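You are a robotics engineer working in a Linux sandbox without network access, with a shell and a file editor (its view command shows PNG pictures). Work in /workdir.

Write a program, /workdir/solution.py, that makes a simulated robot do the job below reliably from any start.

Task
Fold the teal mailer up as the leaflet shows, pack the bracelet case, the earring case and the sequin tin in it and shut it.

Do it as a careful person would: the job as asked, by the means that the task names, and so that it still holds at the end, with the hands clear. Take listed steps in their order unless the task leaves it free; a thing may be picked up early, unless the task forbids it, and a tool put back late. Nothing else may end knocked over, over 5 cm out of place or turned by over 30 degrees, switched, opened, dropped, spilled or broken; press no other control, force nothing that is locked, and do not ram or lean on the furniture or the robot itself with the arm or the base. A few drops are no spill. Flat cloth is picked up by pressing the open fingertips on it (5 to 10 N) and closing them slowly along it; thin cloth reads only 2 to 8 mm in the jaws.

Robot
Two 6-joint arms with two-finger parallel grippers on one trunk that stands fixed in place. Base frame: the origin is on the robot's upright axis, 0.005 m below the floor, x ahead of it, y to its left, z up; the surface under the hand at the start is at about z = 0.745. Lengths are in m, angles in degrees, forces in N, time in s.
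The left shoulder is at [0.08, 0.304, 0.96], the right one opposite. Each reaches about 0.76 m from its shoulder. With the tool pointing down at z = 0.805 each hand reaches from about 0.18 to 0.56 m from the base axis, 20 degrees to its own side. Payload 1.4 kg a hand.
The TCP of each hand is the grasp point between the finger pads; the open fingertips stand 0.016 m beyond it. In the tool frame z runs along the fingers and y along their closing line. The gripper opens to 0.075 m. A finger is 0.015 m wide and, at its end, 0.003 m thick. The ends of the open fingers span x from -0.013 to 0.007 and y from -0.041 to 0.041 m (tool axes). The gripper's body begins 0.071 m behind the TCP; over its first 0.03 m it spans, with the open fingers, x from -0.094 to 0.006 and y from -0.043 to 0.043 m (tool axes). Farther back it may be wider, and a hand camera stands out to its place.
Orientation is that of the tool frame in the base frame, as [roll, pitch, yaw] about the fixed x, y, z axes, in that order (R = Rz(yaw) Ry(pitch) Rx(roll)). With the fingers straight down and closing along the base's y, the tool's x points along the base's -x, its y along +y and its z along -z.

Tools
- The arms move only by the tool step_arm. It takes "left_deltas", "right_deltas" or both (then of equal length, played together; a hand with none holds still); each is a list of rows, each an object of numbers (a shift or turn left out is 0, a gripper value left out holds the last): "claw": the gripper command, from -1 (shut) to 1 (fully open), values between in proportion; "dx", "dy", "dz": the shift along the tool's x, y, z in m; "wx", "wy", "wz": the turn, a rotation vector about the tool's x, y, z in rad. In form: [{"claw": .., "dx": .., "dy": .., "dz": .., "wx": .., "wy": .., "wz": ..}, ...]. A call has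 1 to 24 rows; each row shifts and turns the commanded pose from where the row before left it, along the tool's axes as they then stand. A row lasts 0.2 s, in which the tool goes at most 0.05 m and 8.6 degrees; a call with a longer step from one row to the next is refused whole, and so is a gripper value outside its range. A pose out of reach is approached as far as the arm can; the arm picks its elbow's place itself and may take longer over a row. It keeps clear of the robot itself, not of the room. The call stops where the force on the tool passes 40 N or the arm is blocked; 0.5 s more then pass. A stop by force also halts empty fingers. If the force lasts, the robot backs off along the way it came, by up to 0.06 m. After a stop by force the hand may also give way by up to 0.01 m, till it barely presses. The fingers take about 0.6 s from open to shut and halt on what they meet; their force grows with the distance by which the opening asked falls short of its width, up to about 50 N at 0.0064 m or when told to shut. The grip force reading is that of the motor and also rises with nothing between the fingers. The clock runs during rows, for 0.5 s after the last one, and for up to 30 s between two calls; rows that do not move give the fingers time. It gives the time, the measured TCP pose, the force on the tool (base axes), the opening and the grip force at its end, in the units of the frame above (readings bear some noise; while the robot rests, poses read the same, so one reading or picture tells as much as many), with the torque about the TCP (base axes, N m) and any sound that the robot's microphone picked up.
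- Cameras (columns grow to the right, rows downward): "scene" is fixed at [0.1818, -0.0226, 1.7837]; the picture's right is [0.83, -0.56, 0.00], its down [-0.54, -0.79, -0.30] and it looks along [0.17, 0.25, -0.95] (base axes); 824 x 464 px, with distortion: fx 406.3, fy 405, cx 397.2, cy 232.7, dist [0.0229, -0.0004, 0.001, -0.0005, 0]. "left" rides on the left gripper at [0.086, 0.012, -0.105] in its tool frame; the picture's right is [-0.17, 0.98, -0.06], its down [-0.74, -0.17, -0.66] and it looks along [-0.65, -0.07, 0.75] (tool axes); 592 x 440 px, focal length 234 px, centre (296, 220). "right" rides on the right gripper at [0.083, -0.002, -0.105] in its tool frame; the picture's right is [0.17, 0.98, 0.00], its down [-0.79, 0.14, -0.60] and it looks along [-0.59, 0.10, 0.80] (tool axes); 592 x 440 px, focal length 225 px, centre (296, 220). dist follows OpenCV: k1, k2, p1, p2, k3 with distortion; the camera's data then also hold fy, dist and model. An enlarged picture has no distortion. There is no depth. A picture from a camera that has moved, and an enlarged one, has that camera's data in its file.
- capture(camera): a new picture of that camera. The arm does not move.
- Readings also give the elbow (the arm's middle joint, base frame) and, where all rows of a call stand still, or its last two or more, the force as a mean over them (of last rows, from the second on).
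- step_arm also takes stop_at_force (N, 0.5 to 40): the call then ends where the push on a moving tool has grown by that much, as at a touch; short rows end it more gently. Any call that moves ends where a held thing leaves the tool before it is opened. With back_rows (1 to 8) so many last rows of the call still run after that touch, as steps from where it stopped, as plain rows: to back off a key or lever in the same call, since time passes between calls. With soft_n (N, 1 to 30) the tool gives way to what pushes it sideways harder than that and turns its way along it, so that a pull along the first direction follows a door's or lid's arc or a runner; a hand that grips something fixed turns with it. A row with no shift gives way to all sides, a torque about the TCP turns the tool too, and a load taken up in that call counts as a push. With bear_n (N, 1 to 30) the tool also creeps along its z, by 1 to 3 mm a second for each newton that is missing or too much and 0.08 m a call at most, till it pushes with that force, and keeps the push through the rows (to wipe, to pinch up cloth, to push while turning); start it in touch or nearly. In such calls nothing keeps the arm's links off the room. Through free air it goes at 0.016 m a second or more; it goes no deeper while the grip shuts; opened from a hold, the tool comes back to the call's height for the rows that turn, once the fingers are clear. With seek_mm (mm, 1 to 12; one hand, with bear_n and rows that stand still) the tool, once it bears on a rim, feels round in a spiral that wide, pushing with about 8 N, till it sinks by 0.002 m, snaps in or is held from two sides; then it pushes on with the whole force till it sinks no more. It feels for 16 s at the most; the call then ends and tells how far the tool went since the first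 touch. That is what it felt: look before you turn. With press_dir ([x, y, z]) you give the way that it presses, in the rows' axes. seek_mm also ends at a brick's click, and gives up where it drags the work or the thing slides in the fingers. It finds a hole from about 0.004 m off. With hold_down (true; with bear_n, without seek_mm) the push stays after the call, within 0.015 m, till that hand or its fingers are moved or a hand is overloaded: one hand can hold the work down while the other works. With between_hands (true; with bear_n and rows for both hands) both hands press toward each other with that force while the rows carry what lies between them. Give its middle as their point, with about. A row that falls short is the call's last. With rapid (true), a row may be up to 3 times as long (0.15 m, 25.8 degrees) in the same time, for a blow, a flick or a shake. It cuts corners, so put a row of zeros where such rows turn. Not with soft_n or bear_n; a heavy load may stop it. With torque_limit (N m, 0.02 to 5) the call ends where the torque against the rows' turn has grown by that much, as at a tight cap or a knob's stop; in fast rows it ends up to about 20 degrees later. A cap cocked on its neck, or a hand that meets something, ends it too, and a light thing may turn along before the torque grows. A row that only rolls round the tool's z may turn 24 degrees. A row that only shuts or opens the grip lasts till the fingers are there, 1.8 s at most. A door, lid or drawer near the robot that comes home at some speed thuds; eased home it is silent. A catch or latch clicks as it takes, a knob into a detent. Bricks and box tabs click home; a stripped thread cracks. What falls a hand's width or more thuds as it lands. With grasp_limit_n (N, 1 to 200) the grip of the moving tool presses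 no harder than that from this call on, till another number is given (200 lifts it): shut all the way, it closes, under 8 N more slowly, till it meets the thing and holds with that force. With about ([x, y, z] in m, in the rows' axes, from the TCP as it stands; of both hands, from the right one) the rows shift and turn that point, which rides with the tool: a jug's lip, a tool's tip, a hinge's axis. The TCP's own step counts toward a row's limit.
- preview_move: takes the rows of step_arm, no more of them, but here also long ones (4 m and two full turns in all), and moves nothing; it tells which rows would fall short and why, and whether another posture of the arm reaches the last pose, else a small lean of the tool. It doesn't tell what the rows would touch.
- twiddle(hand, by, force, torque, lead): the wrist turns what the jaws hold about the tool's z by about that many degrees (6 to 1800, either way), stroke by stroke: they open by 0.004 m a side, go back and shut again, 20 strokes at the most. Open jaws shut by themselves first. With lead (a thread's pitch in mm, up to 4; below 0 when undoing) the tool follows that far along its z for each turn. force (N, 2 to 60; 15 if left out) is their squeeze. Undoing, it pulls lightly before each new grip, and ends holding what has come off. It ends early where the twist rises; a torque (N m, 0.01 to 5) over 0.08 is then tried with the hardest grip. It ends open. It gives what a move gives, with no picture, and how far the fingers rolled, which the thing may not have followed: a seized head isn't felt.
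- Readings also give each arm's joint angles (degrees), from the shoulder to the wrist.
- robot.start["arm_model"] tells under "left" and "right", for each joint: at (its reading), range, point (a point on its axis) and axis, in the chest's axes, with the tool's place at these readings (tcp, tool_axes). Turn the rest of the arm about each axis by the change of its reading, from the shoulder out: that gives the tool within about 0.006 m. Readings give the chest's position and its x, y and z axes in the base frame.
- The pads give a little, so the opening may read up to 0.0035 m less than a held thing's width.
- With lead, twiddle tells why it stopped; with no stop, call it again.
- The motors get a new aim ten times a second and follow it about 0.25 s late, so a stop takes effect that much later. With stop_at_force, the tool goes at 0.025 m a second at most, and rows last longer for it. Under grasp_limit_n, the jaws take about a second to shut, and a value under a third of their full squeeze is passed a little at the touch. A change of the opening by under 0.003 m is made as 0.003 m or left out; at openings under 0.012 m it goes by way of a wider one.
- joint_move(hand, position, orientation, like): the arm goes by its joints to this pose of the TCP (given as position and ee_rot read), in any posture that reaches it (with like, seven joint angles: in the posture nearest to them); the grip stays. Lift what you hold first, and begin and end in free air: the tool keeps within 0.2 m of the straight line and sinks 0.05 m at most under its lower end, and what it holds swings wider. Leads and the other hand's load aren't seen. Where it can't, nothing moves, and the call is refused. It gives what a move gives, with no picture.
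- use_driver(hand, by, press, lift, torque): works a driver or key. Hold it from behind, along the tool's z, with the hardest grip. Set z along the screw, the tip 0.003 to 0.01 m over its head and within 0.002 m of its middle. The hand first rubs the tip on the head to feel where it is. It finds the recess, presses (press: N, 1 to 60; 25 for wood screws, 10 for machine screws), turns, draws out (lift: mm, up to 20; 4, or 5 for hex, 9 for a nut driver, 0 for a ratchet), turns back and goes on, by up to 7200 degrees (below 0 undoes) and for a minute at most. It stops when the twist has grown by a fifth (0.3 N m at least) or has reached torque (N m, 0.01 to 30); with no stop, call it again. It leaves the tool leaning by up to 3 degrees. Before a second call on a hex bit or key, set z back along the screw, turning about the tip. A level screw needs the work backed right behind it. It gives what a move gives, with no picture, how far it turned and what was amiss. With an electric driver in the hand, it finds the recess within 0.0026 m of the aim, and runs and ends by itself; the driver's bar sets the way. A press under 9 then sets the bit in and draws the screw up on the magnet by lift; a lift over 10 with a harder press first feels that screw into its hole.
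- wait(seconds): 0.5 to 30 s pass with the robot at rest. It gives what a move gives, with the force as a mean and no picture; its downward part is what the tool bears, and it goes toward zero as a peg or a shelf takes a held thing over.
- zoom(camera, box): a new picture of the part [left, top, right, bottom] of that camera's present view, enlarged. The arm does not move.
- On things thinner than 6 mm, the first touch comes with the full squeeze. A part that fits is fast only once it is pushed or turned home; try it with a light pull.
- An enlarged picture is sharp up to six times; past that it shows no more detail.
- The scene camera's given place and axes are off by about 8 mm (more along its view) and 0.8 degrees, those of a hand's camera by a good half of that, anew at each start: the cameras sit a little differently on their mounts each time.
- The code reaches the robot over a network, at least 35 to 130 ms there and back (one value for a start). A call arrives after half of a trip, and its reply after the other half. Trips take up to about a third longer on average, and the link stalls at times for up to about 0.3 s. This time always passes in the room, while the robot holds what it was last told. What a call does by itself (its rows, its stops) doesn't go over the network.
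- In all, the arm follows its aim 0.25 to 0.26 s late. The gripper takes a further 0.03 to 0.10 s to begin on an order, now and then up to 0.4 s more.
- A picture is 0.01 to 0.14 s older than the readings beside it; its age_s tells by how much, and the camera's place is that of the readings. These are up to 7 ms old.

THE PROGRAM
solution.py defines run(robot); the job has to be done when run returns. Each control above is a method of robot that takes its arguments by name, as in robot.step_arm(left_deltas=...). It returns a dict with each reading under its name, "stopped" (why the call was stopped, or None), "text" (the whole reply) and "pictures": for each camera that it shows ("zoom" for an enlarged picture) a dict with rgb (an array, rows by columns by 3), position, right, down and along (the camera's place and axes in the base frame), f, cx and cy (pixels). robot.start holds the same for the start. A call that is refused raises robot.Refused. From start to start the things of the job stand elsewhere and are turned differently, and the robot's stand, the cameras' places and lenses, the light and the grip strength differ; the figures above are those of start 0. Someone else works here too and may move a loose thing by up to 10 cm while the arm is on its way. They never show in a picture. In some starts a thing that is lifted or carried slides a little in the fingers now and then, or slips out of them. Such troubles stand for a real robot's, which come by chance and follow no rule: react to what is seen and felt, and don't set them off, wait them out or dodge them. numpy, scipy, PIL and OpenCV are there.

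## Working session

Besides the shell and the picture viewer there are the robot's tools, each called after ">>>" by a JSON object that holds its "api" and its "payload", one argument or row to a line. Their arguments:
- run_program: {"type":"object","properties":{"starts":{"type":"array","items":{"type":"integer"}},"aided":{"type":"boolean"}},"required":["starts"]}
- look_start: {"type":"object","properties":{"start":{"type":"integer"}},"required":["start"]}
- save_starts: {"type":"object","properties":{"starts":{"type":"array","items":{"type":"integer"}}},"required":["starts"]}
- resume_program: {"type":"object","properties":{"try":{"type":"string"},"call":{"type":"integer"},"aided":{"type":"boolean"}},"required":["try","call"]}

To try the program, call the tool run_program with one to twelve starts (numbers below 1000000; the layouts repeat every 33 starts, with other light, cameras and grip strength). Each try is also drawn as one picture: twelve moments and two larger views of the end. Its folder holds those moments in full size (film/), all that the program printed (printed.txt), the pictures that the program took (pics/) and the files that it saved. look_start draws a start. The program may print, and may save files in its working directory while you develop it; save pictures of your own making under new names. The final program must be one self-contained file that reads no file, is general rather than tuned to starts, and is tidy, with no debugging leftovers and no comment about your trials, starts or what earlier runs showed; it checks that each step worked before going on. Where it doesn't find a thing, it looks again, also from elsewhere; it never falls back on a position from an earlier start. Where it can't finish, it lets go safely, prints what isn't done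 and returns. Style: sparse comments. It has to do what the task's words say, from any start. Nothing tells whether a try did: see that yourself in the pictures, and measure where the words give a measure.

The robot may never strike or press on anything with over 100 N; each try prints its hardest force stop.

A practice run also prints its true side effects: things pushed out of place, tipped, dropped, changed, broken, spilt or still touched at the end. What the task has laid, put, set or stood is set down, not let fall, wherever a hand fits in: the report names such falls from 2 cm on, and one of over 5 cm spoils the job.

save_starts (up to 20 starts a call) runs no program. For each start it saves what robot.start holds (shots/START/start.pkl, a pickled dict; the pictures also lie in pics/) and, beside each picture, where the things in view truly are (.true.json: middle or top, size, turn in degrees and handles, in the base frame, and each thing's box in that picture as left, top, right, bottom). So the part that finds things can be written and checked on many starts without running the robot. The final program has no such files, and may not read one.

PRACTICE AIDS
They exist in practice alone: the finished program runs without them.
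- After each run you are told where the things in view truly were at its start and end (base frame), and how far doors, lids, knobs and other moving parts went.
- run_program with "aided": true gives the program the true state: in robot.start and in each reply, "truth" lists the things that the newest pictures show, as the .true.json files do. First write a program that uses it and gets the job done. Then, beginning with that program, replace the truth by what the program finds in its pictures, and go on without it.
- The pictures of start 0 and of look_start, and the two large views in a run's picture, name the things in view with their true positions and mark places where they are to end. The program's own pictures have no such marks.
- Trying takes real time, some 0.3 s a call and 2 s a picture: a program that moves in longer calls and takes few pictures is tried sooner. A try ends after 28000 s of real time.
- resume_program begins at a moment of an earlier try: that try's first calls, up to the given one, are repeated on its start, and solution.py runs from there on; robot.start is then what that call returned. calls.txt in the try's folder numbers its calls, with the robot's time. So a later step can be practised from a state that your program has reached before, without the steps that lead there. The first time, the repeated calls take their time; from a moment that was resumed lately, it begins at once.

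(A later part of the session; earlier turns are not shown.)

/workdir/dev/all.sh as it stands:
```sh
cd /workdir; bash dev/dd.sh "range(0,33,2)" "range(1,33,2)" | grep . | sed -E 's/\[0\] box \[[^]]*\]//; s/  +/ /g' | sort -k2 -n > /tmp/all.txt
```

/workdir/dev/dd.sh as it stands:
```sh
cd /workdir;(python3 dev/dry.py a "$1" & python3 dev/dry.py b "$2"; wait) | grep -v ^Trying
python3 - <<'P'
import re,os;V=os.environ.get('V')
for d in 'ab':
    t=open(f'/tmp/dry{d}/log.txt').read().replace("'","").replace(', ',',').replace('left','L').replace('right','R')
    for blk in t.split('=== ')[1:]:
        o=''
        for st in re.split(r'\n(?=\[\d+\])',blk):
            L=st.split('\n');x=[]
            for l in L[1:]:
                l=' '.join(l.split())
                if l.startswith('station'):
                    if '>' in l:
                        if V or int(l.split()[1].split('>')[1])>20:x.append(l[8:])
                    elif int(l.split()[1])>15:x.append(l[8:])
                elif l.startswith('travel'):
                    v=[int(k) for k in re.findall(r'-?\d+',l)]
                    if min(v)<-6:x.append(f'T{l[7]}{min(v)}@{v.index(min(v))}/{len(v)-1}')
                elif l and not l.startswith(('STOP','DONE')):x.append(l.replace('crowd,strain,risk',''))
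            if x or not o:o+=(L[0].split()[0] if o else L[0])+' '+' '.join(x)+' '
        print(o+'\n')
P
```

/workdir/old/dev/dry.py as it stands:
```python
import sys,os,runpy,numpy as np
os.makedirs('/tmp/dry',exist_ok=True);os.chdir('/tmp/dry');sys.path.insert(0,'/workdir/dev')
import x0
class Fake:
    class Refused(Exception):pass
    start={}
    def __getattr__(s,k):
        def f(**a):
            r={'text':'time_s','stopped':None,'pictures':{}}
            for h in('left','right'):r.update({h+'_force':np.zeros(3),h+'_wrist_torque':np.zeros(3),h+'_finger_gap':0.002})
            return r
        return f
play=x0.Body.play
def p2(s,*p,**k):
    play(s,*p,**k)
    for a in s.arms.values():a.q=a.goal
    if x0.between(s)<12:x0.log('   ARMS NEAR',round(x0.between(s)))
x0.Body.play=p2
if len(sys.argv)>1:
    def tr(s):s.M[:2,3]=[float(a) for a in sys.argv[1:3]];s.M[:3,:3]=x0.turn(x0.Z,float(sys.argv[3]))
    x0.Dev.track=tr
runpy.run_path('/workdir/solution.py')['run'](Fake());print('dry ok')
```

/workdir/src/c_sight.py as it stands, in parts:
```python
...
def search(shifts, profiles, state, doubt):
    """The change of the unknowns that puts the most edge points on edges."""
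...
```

>>> {"api": "run_program", "payload": {
  "starts": [3,5,1,9],
  "aided": true
}}

```text
start 3: the program ran to its end; ended at 163 s after 91 calls; force stops 0; side effects: none; picture: runs/095_start3/film.png
truly, at the start (base frame, m): teal mailer middle [0.441, 0.228, 0.747], turned -104.0 degrees; bracelet case middle [0.57, -0.175, 0.763], turned 155.0 degrees; teal mailer inside top [0.445, 0.227, 0.749], turned -104.0 degrees; earring case middle [0.453, -0.131, 0.763], turned -142.0 degrees; sequin tin middle [0.361, -0.133, 0.763], turned 45.0 degrees; teal mailer right front ear middle [0.323, 0.131, 0.747], turned to -0.0 degrees (shut 90.0, open 0.0); teal mailer front wall middle [0.351, 0.25, 0.747], turned to 0.0 degrees (shut 90.0, open 0.0); teal mailer right outer wall middle [0.41, 0.102, 0.747], turned to 0.0 degrees (shut 90.0, open 0.0); teal mailer right wall top middle [0.402, 0.068, 0.747], turned to 0.0 degrees (shut 90.0, open 0.0); teal mailer right inner wall middle [0.394, 0.034, 0.747], turned to 0.0 degrees (shut 90.0, open 0.0); order board middle [0.485, -0.15, 0.75], turned -96.0 degrees; teal mailer right back ear middle [0.501, 0.088, 0.747], turned to 0.0 degrees (shut 90.0, open 0.0); teal mailer left front ear middle [0.38, 0.369, 0.747], turned to -0.0 degrees (shut 90.0, open 0.0); teal mailer back wall middle [0.531, 0.206, 0.747], turned to -0.0 degrees (shut 90.0, open 0.0); teal mailer left outer wall middle [0.471, 0.355, 0.747], turned to 0.0 degrees (shut 90.0, open 0.0); teal mailer left wall top middle [0.479, 0.388, 0.747], turned to 0.0 degrees (shut 90.0, open 0.0)
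truly, at the end (base frame, m): teal mailer middle [0.505, 0.207, 0.747], turned -108.0 degrees; bracelet case middle [0.57, -0.175, 0.763], turned 155.0 degrees; teal mailer inside top [0.509, 0.206, 0.749], turned -108.0 degrees; earring case middle [0.453, -0.131, 0.763], turned -142.0 degrees; sequin tin middle [0.361, -0.133, 0.763], turned 45.0 degrees; teal mailer left front ear middle [0.456, 0.351, 0.756], turned to 0.0 degrees (shut 90.0, open 0.0); order board middle [0.485, -0.15, 0.75], turned -96.0 degrees; teal mailer left inner wall middle [0.565, 0.397, 0.747], turned to -0.0 degrees (shut 90.0, open 0.0); teal mailer left wall top middle [0.555, 0.364, 0.747], turned to 0.0 degrees (shut 90.0, open 0.0); teal mailer left outer wall middle [0.545, 0.331, 0.747], turned to 0.0 degrees (shut 90.0, open 0.0); teal mailer front wall middle [0.418, 0.234, 0.756], turned to 17.2 degrees (shut 90.0, open 0.0); polishing cloth middle [0.601, 0.75, 0.763], its own corners [[0.652, 0.827, 0.746], [0.6, 0.833, 0.753], [0.58, 0.656, 0.746], [0.684, 0.738, 0.759]], 29% lying open; teal mailer right inner wall middle [0.445, 0.017, 0.747], turned to 0.0 degrees (shut 90.0, open 0.0)
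truly, parts that move: teal mailer right front ear turns from 90 (shut) to 0 (open) degrees: -0 at the start, -0 to -0 on the way, 0 at the end; teal mailer front wall turns from 90 (shut) to 0 (open) degrees: 0 at the start, -0.3 to 17.2 on the way, 17.2 at the end; teal mailer right outer wall turns from 90 (shut) to 0 (open) degrees: 0 at the start, 0 to 0 on the way, -0 at the end; teal mailer right wall top turns from 90 (shut) to 0 (open) degrees: 0 at the start, 0 to 0 on the way, 0 at the end; teal mailer right inner wall turns from 90 (shut) to 0 (open) degrees: 0 at the start, 0 to 0 on the way, 0 at the end; teal mailer right back ear turns from 90 (shut) to 0 (open) degrees: 0 at the start, 0 to 0 on the way, 0 at the end; teal mailer left front ear turns from 90 (shut) to 0 (open) degrees: -0 at the start, -0 to -0 on the way, 0 at the end; teal mailer back wall turns from 90 (shut) to 0 (open) degrees: -0 at the start, -0 to 0.1 on the way, 0.1 at the end
While trying to start the front wall: the jaws missed the card.
While trying to start the front wall: the jaws missed the card.
While trying to start the front wall: the jaws missed the card.

start 5: the program ran to its end; ended at 811 s after 461 calls; force stops 0; side effects: none; picture: runs/095_start5/film.png
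truly, at the start (base frame, m): teal mailer middle [0.438, 0.118, 0.737], turned -114.0 degrees; bracelet case middle [0.47, -0.264, 0.753], turned 171.0 degrees; teal mailer inside top [0.442, 0.116, 0.739], turned -114.0 degrees; earring case middle [0.352, -0.247, 0.753], turned -33.0 degrees; sequin tin middle [0.288, -0.221, 0.753], turned 109.0 degrees; order board middle [0.381, -0.24, 0.74], turned -98.0 degrees; teal mailer right front ear middle [0.304, 0.044, 0.737], turned to -0.0 degrees (shut 90.0, open 0.0); teal mailer right inner wall middle [0.356, -0.064, 0.737], turned to 0.0 degrees (shut 90.0, open 0.0); teal mailer front wall middle [0.353, 0.156, 0.737], turned to 0.0 degrees (shut 90.0, open 0.0); teal mailer right outer wall middle [0.384, -0.001, 0.737], turned to 0.0 degrees (shut 90.0, open 0.0); teal mailer right wall top middle [0.37, -0.032, 0.737], turned to 0.0 degrees (shut 90.0, open 0.0); teal mailer right back ear middle [0.471, -0.032, 0.737], turned to 0.0 degrees (shut 90.0, open 0.0); teal mailer left front ear middle [0.405, 0.267, 0.737], turned to -0.0 degrees (shut 90.0, open 0.0); teal mailer back wall middle [0.523, 0.079, 0.737], turned to -0.0 degrees (shut 90.0, open 0.0); teal mailer right lid wing middle [0.561, -0.059, 0.737], turned to 0.0 degrees (shut 90.0, open 0.0); teal mailer left outer wall middle [0.492, 0.236, 0.737], turned to 0.0 degrees (shut 90.0, open 0.0)
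truly, at the end (base frame, m): teal mailer middle [0.409, 0.11, 0.737], turned -94.0 degrees; bracelet case middle [0.47, -0.264, 0.753], turned 171.0 degrees; teal mailer inside top [0.413, 0.11, 0.739], turned -94.0 degrees; earring case middle [0.352, -0.247, 0.753], turned -33.0 degrees; sequin tin middle [0.288, -0.221, 0.753], turned 109.0 degrees; order board middle [0.381, -0.24, 0.74], turned -98.0 degrees; teal mailer left inner wall middle [0.424, 0.307, 0.748], turned to 20.5 degrees (shut 90.0, open 0.0); teal mailer left front ear middle [0.348, 0.236, 0.767], turned to -16.0 degrees (shut 90.0, open 0.0); teal mailer left wall top middle [0.421, 0.275, 0.737], turned to 0.4 degrees (shut 90.0, open 0.0); teal mailer right inner wall middle [0.394, -0.087, 0.748], turned to 19.4 degrees (shut 90.0, open 0.0); teal mailer left outer wall middle [0.419, 0.24, 0.737], turned to -0.0 degrees (shut 90.0, open 0.0); teal mailer right wall top middle [0.396, -0.054, 0.737], turned to 0.5 degrees (shut 90.0, open 0.0); teal mailer right front ear middle [0.329, -0.006, 0.767], turned to -16.0 degrees (shut 90.0, open 0.0)
truly, parts that move: teal mailer right front ear turns from 90 (shut) to 0 (open) degrees: -0 at the start, -35.8 to -0 on the way, -16 at the end; teal mailer right inner wall turns from 90 (shut) to 0 (open) degrees: 0 at the start, 0 to 19.5 on the way, 19.4 at the end; teal mailer front wall turns from 90 (shut) to 0 (open) degrees: 0 at the start, 0 to 150.9 on the way, 87.7 at the end; teal mailer right outer wall turns from 90 (shut) to 0 (open) degrees: 0 at the start, -0.1 to 1.4 on the way, 0 at the end; teal mailer right wall top turns from 90 (shut) to 0 (open) degrees: 0 at the start, 0 to 0.5 on the way, 0.5 at the end; teal mailer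 right back ear turns from 90 (shut) to 0 (open) degrees: 0 at the start, -3 to 0.3 on the way, -0.6 at the end; teal mailer left front ear turns from 90 (shut) to 0 (open) degrees: -0 at the start, -35.8 to -0 on the way, -16 at the end; teal mailer back wall turns from 90 (shut) to 0 (open) degrees: -0 at the start, -0.1 to 70.5 on the way, 8.6 at the end

start 1: the program ran to its end; ended at 245 s after 140 calls; force stops 5, the hardest at 45 N; side effects: none; picture: runs/095_start1/film.png
truly, at the start (base frame, m): teal mailer middle [0.364, 0.125, 0.744], turned -90.0 degrees; bracelet case middle [0.287, -0.121, 0.761], turned -158.0 degrees; teal mailer inside top [0.368, 0.125, 0.746], turned -90.0 degrees; earring case middle [0.392, -0.113, 0.761], turned 57.0 degrees; sequin tin middle [0.469, -0.104, 0.761], turned 154.0 degrees; teal mailer front wall middle [0.272, 0.126, 0.744], turned to 0.0 degrees (shut 90.0, open 0.0); teal mailer left front ear middle [0.273, 0.248, 0.744], turned to -0.0 degrees (shut 90.0, open 0.0); teal mailer left outer wall middle [0.365, 0.255, 0.744], turned to -0.0 degrees (shut 90.0, open 0.0); teal mailer right front ear middle [0.272, 0.003, 0.744], turned to -0.0 degrees (shut 90.0, open 0.0); order board middle [0.367, -0.101, 0.748], turned 96.0 degrees; teal mailer left wall top middle [0.365, 0.29, 0.744], turned to 0.0 degrees (shut 90.0, open 0.0); teal mailer back wall middle [0.457, 0.125, 0.744], turned to -0.0 degrees (shut 90.0, open 0.0); teal mailer right inner wall middle [0.363, -0.074, 0.744], turned to -0.0 degrees (shut 90.0, open 0.0); teal mailer right outer wall middle [0.364, -0.005, 0.744], turned to 0.0 degrees (shut 90.0, open 0.0); teal mailer right wall top middle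 [0.364, -0.04, 0.744], turned to -0.0 degrees (shut 90.0, open 0.0); teal mailer left back ear middle [0.456, 0.247, 0.744], turned to 0.0 degrees (shut 90.0, open 0.0)
truly, at the end (base frame, m): teal mailer middle [0.367, 0.126, 0.744], turned -91.0 degrees; bracelet case middle [0.287, -0.121, 0.761], turned -160.0 degrees; teal mailer inside top [0.371, 0.126, 0.746], turned -91.0 degrees; earring case middle [0.397, -0.127, 0.761], turned 58.0 degrees; sequin tin middle [0.47, -0.107, 0.761], turned 153.0 degrees; order board middle [0.368, -0.103, 0.748], turned 95.0 degrees; teal mailer left inner wall middle [0.368, 0.323, 0.754], turned to 18.0 degrees (shut 90.0, open 0.0); teal mailer right inner wall middle [0.365, -0.073, 0.744], turned to -0.4 degrees (shut 90.0, open 0.0); teal mailer left wall top middle [0.368, 0.291, 0.744], turned to 0.2 degrees (shut 90.0, open 0.0); teal mailer right wall top middle [0.365, -0.039, 0.744], turned to -0.2 degrees (shut 90.0, open 0.0); teal mailer left front ear middle [0.278, 0.249, 0.755], turned to 0.0 degrees (shut 90.0, open 0.0); teal mailer right front ear middle [0.276, 0.004, 0.755], turned to -0.0 degrees (shut 90.0, open 0.0); teal mailer left outer wall middle [0.368, 0.256, 0.744], turned to -0.0 degrees (shut 90.0, open 0.0); teal mailer right outer wall middle [0.365, -0.004, 0.744], turned to 0.3 degrees (shut 90.0, open 0.0); polishing cloth middle [0.551, 0.799, 0.76], its own corners [[0.605, 0.874, 0.743], [0.553, 0.883, 0.75], [0.527, 0.706, 0.743], [0.634, 0.785, 0.756]], 29% lying open; teal mailer left back ear middle [0.459, 0.247, 0.744], turned to 0.0 degrees (shut 90.0, open 0.0)
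truly, parts that move: teal mailer front wall turns from 90 (shut) to 0 (open) degrees: 0 at the start, 0 to 20.5 on the way, 20.4 at the end; teal mailer left front ear turns from 90 (shut) to 0 (open) degrees: -0 at the start, -0 to -0 on the way, 0 at the end; teal mailer left outer wall turns from 90 (shut) to 0 (open) degrees: -0 at the start, -0 to 0.2 on the way, -0 at the end; teal mailer right front ear turns from 90 (shut) to 0 (open) degrees: -0 at the start, -0 to -0 on the way, -0 at the end; teal mailer left wall top turns from 90 (shut) to 0 (open) degrees: 0 at the start, -0.2 to 0.2 on the way, 0.2 at the end; teal mailer back wall turns from 90 (shut) to 0 (open) degrees: -0 at the start, -0 to -0 on the way, -0 at the end; teal mailer right inner wall turns from 90 (shut) to 0 (open) degrees: -0 at the start, -0.4 to -0 on the way, -0.4 at the end; teal mailer right outer wall turns from 90 (shut) to 0 (open) degrees: 0 at the start, 0 to 0.3 on the way, 0.3 at the end
While trying to start the right wall: stopped in row 8 (left hand): the force on the tool passed its limit at 45 N (the readings are from after the stop); the commanded pose is now the measured one.
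While trying to start the right wall: stopped in row 8 (left hand): the force on the tool passed its limit at 44 N (the readings are from after the stop); the commanded pose is now the measured one.
While trying to start the right wall: stopped in row 8 (left hand): the force on the tool passed its limit at 44 N (the readings are from after the stop); the commanded pose is now the measured one.
While trying to start the right wall: stopped in row 8 (left hand): the force on the tool passed its limit at 42 N (the readings are from after the stop); the commanded pose is now the measured one.
While trying to start the right wall: stopped in row 8 (left hand): the force on the tool passed its limit at 41 N (the readings are from after the stop); the commanded pose is now the measured one.

start 9: the program ran to its end; ended at 191 s after 130 calls; force stops 0; side effects: none; picture: runs/095_start9/film.png
truly, at the start (base frame, m): teal mailer middle [0.413, -0.024, 0.743], turned -92.0 degrees; bracelet case middle [0.477, -0.353, 0.76], turned -71.0 degrees; teal mailer inside top [0.417, -0.025, 0.745], turned -92.0 degrees; earring case middle [0.396, -0.315, 0.76], turned -4.0 degrees; sequin tin middle [0.317, -0.267, 0.76], turned 167.0 degrees; teal mailer left front ear middle [0.326, 0.101, 0.743], turned to 0.0 degrees (shut 90.0, open 0.0); teal mailer front wall middle [0.321, -0.021, 0.743], turned to 0.0 degrees (shut 90.0, open 0.0); order board middle [0.423, -0.313, 0.747], turned -124.0 degrees; teal mailer right inner wall middle [0.407, -0.223, 0.743], turned to -0.0 degrees (shut 90.0, open 0.0); teal mailer left outer wall middle [0.417, 0.106, 0.743], turned to 0.0 degrees (shut 90.0, open 0.0); teal mailer right wall top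 middle [0.408, -0.189, 0.743], turned to -0.0 degrees (shut 90.0, open 0.0); teal mailer right front ear middle [0.318, -0.144, 0.743], turned to -0.0 degrees (shut 90.0, open 0.0); teal mailer left wall top middle [0.419, 0.14, 0.743], turned to -0.0 degrees (shut 90.0, open 0.0); teal mailer right outer wall middle [0.409, -0.154, 0.743], turned to 0.0 degrees (shut 90.0, open 0.0); teal mailer left inner wall middle [0.42, 0.175, 0.743], turned to -0.0 degrees (shut 90.0, open 0.0); teal mailer left back ear middle [0.509, 0.095, 0.743], turned to 0.0 degrees (shut 90.0, open 0.0)
truly, at the end (base frame, m): teal mailer middle [0.413, -0.019, 0.743], turned -91.0 degrees; bracelet case middle [0.478, -0.349, 0.76], turned -73.0 degrees; teal mailer inside top [0.417, -0.019, 0.745], turned -91.0 degrees; earring case middle [0.398, -0.309, 0.76], turned -6.0 degrees; sequin tin middle [0.319, -0.259, 0.76], turned 165.0 degrees; teal mailer right inner wall middle [0.411, -0.218, 0.743], turned to 0.2 degrees (shut 90.0, open 0.0); teal mailer right wall top middle [0.411, -0.183, 0.743], turned to -0.2 degrees (shut 90.0, open 0.0); teal mailer right outer wall middle [0.411, -0.149, 0.743], turned to 0.0 degrees (shut 90.0, open 0.0); order board middle [0.424, -0.308, 0.747], turned -126.0 degrees; teal mailer right front ear middle [0.323, -0.14, 0.756], turned to 0.0 degrees (shut 90.0, open 0.0); teal mailer right back ear middle [0.503, -0.142, 0.743], turned to 0.0 degrees (shut 90.0, open 0.0); teal mailer right lid wing middle [0.597, -0.131, 0.743], turned to 0.0 degrees (shut 90.0, open 0.0); teal mailer front wall middle [0.323, -0.017, 0.756], turned to 24.6 degrees (shut 90.0, open 0.0); teal mailer back wall middle [0.506, -0.02, 0.743], turned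 to -0.0 degrees (shut 90.0, open 0.0); teal mailer lid middle [0.598, -0.021, 0.743], turned to 0.0 degrees (shut 90.0, open 0.0); teal mailer left outer wall middle [0.415, 0.111, 0.743], turned to 0.0 degrees (shut 90.0, open 0.0)
truly, parts that move: teal mailer left front ear turns from 90 (shut) to 0 (open) degrees: 0 at the start, 0 to 0 on the way, 0 at the end; teal mailer front wall turns from 90 (shut) to 0 (open) degrees: 0 at the start, 0 to 24.6 on the way, 24.6 at the end; teal mailer right inner wall turns from 90 (shut) to 0 (open) degrees: -0 at the start, -0.2 to 0.3 on the way, 0.2 at the end; teal mailer left outer wall turns from 90 (shut) to 0 (open) degrees: 0 at the start, 0 to 0 on the way, 0 at the end; teal mailer right wall top turns from 90 (shut) to 0 (open) degrees: -0 at the start, -0.3 to -0 on the way, -0.2 at the end; teal mailer right front ear turns from 90 (shut) to 0 (open) degrees: -0 at the start, -0 to -0 on the way, 0 at the end; teal mailer left wall top turns from 90 (shut) to 0 (open) degrees: -0 at the start, -0 to 0.6 on the way, 0.1 at the end; teal mailer right outer wall turns from 90 (shut) to 0 (open) degrees: 0 at the start, 0 to 0.2 on the way, 0 at the end
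```

```bash
cd /workdir; cat > dev/s.py <<'EOF'
"""s.py N | run ids: one-paragraph summaries"""
import sys,glob,re
A=sys.argv[1:];D=sorted(glob.glob('/workdir/runs/*/'))
D=D[-int(A[0]):] if len(A[0])<3 else [d for d in D if d.split('/')[-2][:3] in A]
K={1:'F',2:'Li',3:'Ri',4:'T',5:'B',6:'F',7:'Rbe',8:'Rfe',9:'Lbe',10:'Lfe',11:'Rt',12:'Lt',16:'Rw',17:'Lw',18:'T',19:'L'}
for d in D:
    o=d.split('/')[-2]+':'
    for st in re.split(r'\n(?=\[\d+\])',open(d+'log.txt').read()):
        L=st.split('\n');m=re.match(r'\[(\d+)\]',L[0])
        if not m:continue
        i=int(m[1]);x=[];v=None
        for l in L[1:]+['  station']:
            l=l.strip()
            if l.startswith('station'):
                if v and run:x.append(v)
                v=None;run='>' not in l
                if not run:x.append('>')
            elif l.startswith(('TROUBLE','FAIL')):
                x.append('!'+re.sub(r"^TROUBLE |Trouble|\('|'\)|the ",'',l.rsplit(' ',1)[0])[:50]+'@'+'<'.join([f.split(':')[0] for f in l.split()[-1].split('<') if f.split(':')[0] not in('play','steer','follow','attempt','clamp','confirm')][:2])+'!');run=False
            elif l.startswith(('DONE','STOPPED')):x.append(l)
            elif 'tilt' in l:x.append(re.sub(r'\.\d*','',l[l.index('['):]).replace(' tilt 0',''))
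            elif 'click' in l:x.append('clk')
            elif '!!' in l and i>4:x.append('('+l.split('!!')[1][1:40]+')')
            m=re.search(rf' {K.get(i)}=(-?\d+)',l)
            if m:v=m[1]
        if x:o+=f' [{i}]'+' '.join(x)
    print(' '.join(o.split()),'\n')
EOF
python3 dev/s.py 4; cat /tmp/all.txt | sed -E 's/\[1[345]\] grasp [rl] [0-3],[0-9]+ //g'
```

```text
095_start1: [1]20 [2]18 [3]!stopped in row 8 (left hand): force on tool passed@lift_flap! !stopped in row 8 (left hand): force on tool passed@lift_flap! !stopped in row 8 (left hand): force on tool passed@lift_flap! !stopped in row 8 (left hand): force on tool passed@lift_flap! !stopped in row 8 (left hand): force on tool passed@lift_flap! STOPPED at 3 start the right wall 

095_start3: [1]17 > !jaws missed card@take_front<tow! > !jaws missed card@take_front<tow! > !jaws missed card@take_front<tow! STOPPED at 1 start the front wall 

095_start5: [1]15 > 34 [2]> > 21 [3]> 20 [4]> 16 [5]28 > 38 [6]> 88 [7]> -1 -1 -1 STOPPED at 7 turn the right back ear in -1 

095_start9: [1]15 25 [2]15 [3]STOPPED at 3 start the right wall 

While trying to raise the back wall: the right hand cannot reach [222.0, 292.0, 809.0].
While trying to raise the back wall: the right hand cannot reach [228.0, 193.0, 806.0].
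While trying to raise the back wall: the right hand cannot reach [268.0, 340.0, 800.0].
While trying to raise the back wall: the right hand cannot reach [660.0, 151.0, 784.0].
While trying to raise the back wall: the right hand cannot reach [668.0, 185.0, 788.0].
While trying to start the tuck flap: the right hand cannot reach [570.0, 103.0, 775.0].
While trying to start the tuck flap: the right hand cannot reach [612.0, 343.0, 782.0].
While trying to start the tuck flap: the right hand cannot reach [613.0, 255.0, 779.0].
While trying to start the tuck flap: the right hand cannot reach [635.0, 113.0, 786.0].
start 0 [11] 106>25 L380,219,-45 [6 0 5] r: room8@[2,11] l: [13] grasp l 7,32 
start 1 [4] 100 r l,90,-25,38 [ 0 94 0] l: ease-8@[0] [5] 876 r r [ 0 869 0] r: ease-28@[2] l: ease-20@[0] FAIL Trouble(the R hand cannot reach [668.0,185.0,788.0]) solve:251<travel:147<travel:36<approach:280<raise_back:177<attempt:712 
start 2 [4] TL-8@17/17 
start 3 
start 4 [1] TR-12@0/2 [7] 194>36 L393,252,-127 [8] 1727>160 L351,48,-87 R456,-130,-40 25 r 70,0 [ 0 1 20] r: l: edge38@[0] [9] 133>54 R400,-123,-53 41 l 50,0 [ 9 0 28] l: room-0@[1,0] r: [10] 1594>64 R316,80,-83 L391,285,-113 [11] 607>112 L311,45,-93 R391,-193,-73 TR-242@8/8 TR-202@12/12 [12] 354>68 L359,281,-89 [13] grasp l 13,36 [16] 627>69 L330,194,-65 35 r [29 4 0] r: ease3@[6] l: 
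start 5 
start 6 [4] 102 r l,90,-25,38 [ 0 94 0] l: ease-8@[0] [5] 1096>797 R378,189,5 FAIL Trouble(the R hand cannot reach [222.0,292.0,809.0]) solve:251<travel:147<travel:36<approach:280<tow:352<station:270 
start 7 
start 8 [4] 101 r r,-90,-25,38 [ 0 94 0] r: ease-8@[0] FAIL Trouble(the R hand cannot reach [612.0,343.0,782.0]) solve:251<travel:147<travel:36<approach:280<lift_flap:117<attempt:712 
start 9 [4] 100 r r,-90,-25,38 [ 0 94 0] r: ease-8@[0] FAIL Trouble(the R hand cannot reach [635.0,113.0,786.0]) solve:251<travel:147<travel:36<approach:280<lift_flap:117<attempt:712 
start 10 [1] 52 r l,-90,35,38 [ 0 1 44] l: edge29@[0] TR-52@0/5 
start 11 
start 12 
start 13 [11] 68>38 L440,105,-83 34 r 32 [ 0 0 33] r: room-1@[5,26] l: [12] 44>34 L464,110,-93 18 l 20 [ 0 0 18] l: card-9@[0,0] r: [15] grasp r 16,40 
start 14 [4] 104>77 L415,385,-52 L380,207,3 
start 15 
start 16 [1] 135>26 L431,129,-64 20 r l,-90,35,38 [ 0 12 0] l: ease1@[2] 
start 17 
start 18 [1] TR-76@0/5 
start 19 [4] 104 r l,90,-25,38 [ 0 94 0] l: ease-8@[0] [5] 153>127 R413,203,-55 R391,141,3 FAIL Trouble(the R hand cannot reach [268.0,340.0,800.0]) solve:251<travel:147<travel:36<approach:280<tow:352<station:270 
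start 20 [1] 21 r l,-90,-35,38 [ 0 13 0] l: ease0@[2] TR-10@11/11 TR-12@1/2 
start 21 
start 22 [14] grasp r 7,36 
start 23 
start 24 
start 25 [4] 105>56 L401,304,-62 L389,170,0 [11] 123>63 L335,254,-59 54 r 32 [ 5 16 29] r: room-0@[2,14] l: ease-0@[1] [13] grasp l 102,28 [14] grasp l 9,24 
start 26 [4] 100 r l,90,-25,38 [ 0 94 0] l: ease-8@[0] [5] 1014 r r [ 0 1008 0] r: ease-29@[2] l: ease-23@[0] FAIL Trouble(the R hand cannot reach [660.0,151.0,784.0]) solve:251<travel:147<travel:36<approach:280<raise_back:177<attempt:712 
start 27 
start 28 [1] TR-89@0/5 [4] 99 r r,90,-25,38 [ 0 94 0] r: ease-8@[0] FAIL Trouble(the R hand cannot reach [613.0,255.0,779.0]) solve:251<travel:147<travel:36<approach:280<lift_flap:117<attempt:712 
start 29 
start 30 [5] 1397>312 R378,175,3 FAIL Trouble(the R hand cannot reach [228.0,193.0,806.0]) solve:251<travel:147<travel:36<approach:280<tow:352<station:270 
start 31 [3] 55 r l,-90,0,52 [ 0 55 0] l: ease-5@[0] [4] 103 r r,-90,-25,38 [ 0 94 0] r: ease-8@[0] FAIL Trouble(the R hand cannot reach [570.0,103.0,775.0]) solve:251<travel:147<travel:36<approach:280<lift_flap:117<attempt:712 
start 32 [1] 51>27 L461,149,-84 21 r l,90,-35,38 [0 5 7] l: ease3@[2] edge44@[0] 
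```

```bash
cd /workdir
sed -i 's/grep -v ^Trying/grep -v ^While/' dev/dd.sh; f(){ sed -E 's/,7[345][0-9] / /; s/ real=.*//' runs/$1/log.txt | cut -c1-170; }; f 095_start5 | head -62;  f 095_start3 | head -12
```

```text
[0] find the mailer #2 t=2
  cal 10 [0.4 0.6 0.7] [-2.  -0.6  0.8  2.9 -0.5  1.4] [ 3.9 -0.8 -3.4] [ 1.3 -1.6  1.5 -1.6 -0.1 -0.2] [ 0.3 -4.5 -1.1]
  box err [-9.2  9.1 -0.2] 1.59 [0.736, 0.739]
  box [ 428.8  127.1 -112.8] edge 220 0.17 things ['bra', 'ear', 'seq']
[1] start the front wall #30 t=47
  station 10 r l,90,35,38
  #33 438,118 y-114 |464,0.90 e2,-0,-0
  #42 439,117 y-114 F=15 |442,0.84 e1,-2,-0
  station 11>6 L403,257,-155
  #45 439,117 y-114 F=15 |469,0.85 e-1,-1,-0
  #54 434,214 y-158 F=22 |514,0.87 e3,-3,0
  station 2 r l,90,35,52
  #57 434,214 y-158 F=22 |435,0.87 e3,-0,0 Lbe-4
  #66 433,215 y-158 F=34 |434,0.87 e2,-1,0 Lbe-4 Rbe-4
[2] start the left wall #66 t=108
  station 106>4 L384,242,-166
  #69 433,215 y-158 F=34 |506,0.84 e2,-2,0
  #78 405,225 y-168 F=34 |517,0.88 e3,-2,-0
  station 0 l l,90,0,52
  #81 405,225 y-168 F=34 |370,0.81 e-7,-4,-0
  #90 404,225 y-168 F=34 |376,0.80 e-9,-5,-0 Lbe-4 Li+5
  station 34>4 L381,235,-166
  #93 404,225 y-168 F=34 |514,0.84 e2,-2,-0 Li+4 Rbe-4
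  #102 398,217 y-169 F=34 |513,0.87 e3,-2,0
  station 0 l l,90,0,52
  #105 398,217 y-169 F=34 |367,0.80 e-4,-3,0
  #114 391,215 y-168 F=34 |370,0.79 e-5,-4,-0 Lt-4 Li+6
  station 0 l l,90,0,52
  #117 391,215 y-168 F=34 |368,0.94 e-4,-3,-0 Lt-4 Li+6
  #123 !! stopped in row 17 (left hand): the held thing left the tool; the commanded pose is now the measured one
  #128 390,215 y-168 F=34 Li=21 |365,0.77 e-3,-3,-0
[3] start the right wall #128 t=204
  station 2327>4 L443,196,-142
  #131 390,215 y-168 F=34 Li=21 |493,0.83 e2,-2,0 Rbe-4
  #140 463,171 y-145 F=34 Li=21 |502,0.86 e1,-3,0
  station 1 r l,-90,0,52
  #143 463,171 y-145 F=34 |435,0.85 e-1,2,-0
  #149 !! stopped in row 18 (left hand): the held thing left the tool; the commanded pose is now the measured one
  #154 470,175 y-146 F=34 Ri=20 |429,0.84 e1,2,-0
[4] start the tuck flap #154 t=246
  station 120>12 L441,213,-72 L373,195,-1
  #157 470,175 y-146 F=34 Li=21 |493,0.82 e1,-2,-0
  #165 469,209 y-75 F=32 Li=21 Ri=20 |504,0.86 e-2,-1,-0
  #169 469,209 y-75 F=32 Li=21 Ri=20 |537,0.83 e-1,-0,-0
  #178 385,205 y-3 F=32 Li=21 Ri=20 |446,0.82 e-0,1,-0
  station 0 r l,90,-25,38
  #181 385,205 y-3 |406,0.82 e-4,3,-0
  #190 384,202 y-3 T=16 |415,0.81 e-5,4,-0
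[5] raise the back wall #190 t=311
  station 1 l l
  #195 384,202 y-3 F=32 Li=21 T=16 |595,0.80 e-3,2,-0
  #232 382,199 y-3 B=28 F=30 L=82 Li=21 Lw=-1 Rw=-1 T=-42 |316,0.45 e3,3,-0 B+41 L-72 T+59 Lbe-10 Lw+4 Rbe-37 Rw+6
  station 128>86 R395,128,8
  #235 382,199 y-3 B=28 F=30 L=82 Li=21 Lw=-1 T=-42 |315,0.41 e1,3,-0 B+41 L-72 T+59 Lw+5 Li+4
  #244 399,135 y7 B=29 F=32 L=79 Li=21 Lw=-1 |364,0.43 e1,1,0 B+41 L-72 Lw+4
  station 85 l l
    crowd,strain,risk [ 0  0 84]  l: card-26@[4, 1] r:
  #250 399,135 y7 B=29 F=32 L=79 Lw=-1 Rw=-1 T=-42 |302,0.39 e0,3,0 B+42 L-74 T+62 Lbe-9 Rw+4
  #269 398,134 y6 B=38 F=30 L=88 T=-45 |309,0.46 e1,2,0 B+56 L-97 T+63 Lbe-18 Rbe-55
[6] raise the front wall #269 t=450
  station 169>6 L436,119,-87
  #273 398,134 y6 B=38 F=30 L=88 T=-45 |262,0.45 e1,1,0 B+56 L-96 T+63
[0] find the mailer #2 t=2
  cal 10 [0.5 0.6 0.3] [-1.6 -0.8 -0.1  0.6 -1.   3.2] [ 1.4 -1.2 -4.5] [ 1.8 -0.7 -0.2 -2.1  2.6 -0.5] [-0.7 -4.2  4.9]
  box err [0.1 6.1 1.3] 1.32 [0.746, 0.749]
  box [ 441.1  234.1 -102.2] edge 280 -0.04 things ['bra', 'ear', 'seq']
[1] start the front wall #30 t=46
  station 9 r l,-90,-35,38
  #33 441,228 y-104 |431,0.95 e2,1,0
  #42 441,228 y-104 |444,0.96 e1,1,0
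  station 9 r l,-90,-35,38
  #45 441,228 y-104 |431,0.95 e0,0,0
  #54 441,228 y-103 F=17 |435,0.94 e0,0,-0
  station 10>6 L402,344,-141
```

```bash
cd /workdir; head -c 600 runs/095_start5/calls.txt | tail -3; ls runs/095_start5 | grep -v pkl | tr '\n' ' '; ls runs/095_start5/pics | sed -n '30,36p' | tr '\n' ' '
```

```text
32 56.8 s capture
33 57.0 s zoom
34 58.8calls.txt film film.png joints.txt log.txt pics printed.txt solution.py trace.txt 032_right.png 033_scene.json 033_scene.png 036_scene.json 036_scene.png 037_zoom.json 037_zoom.png 
```

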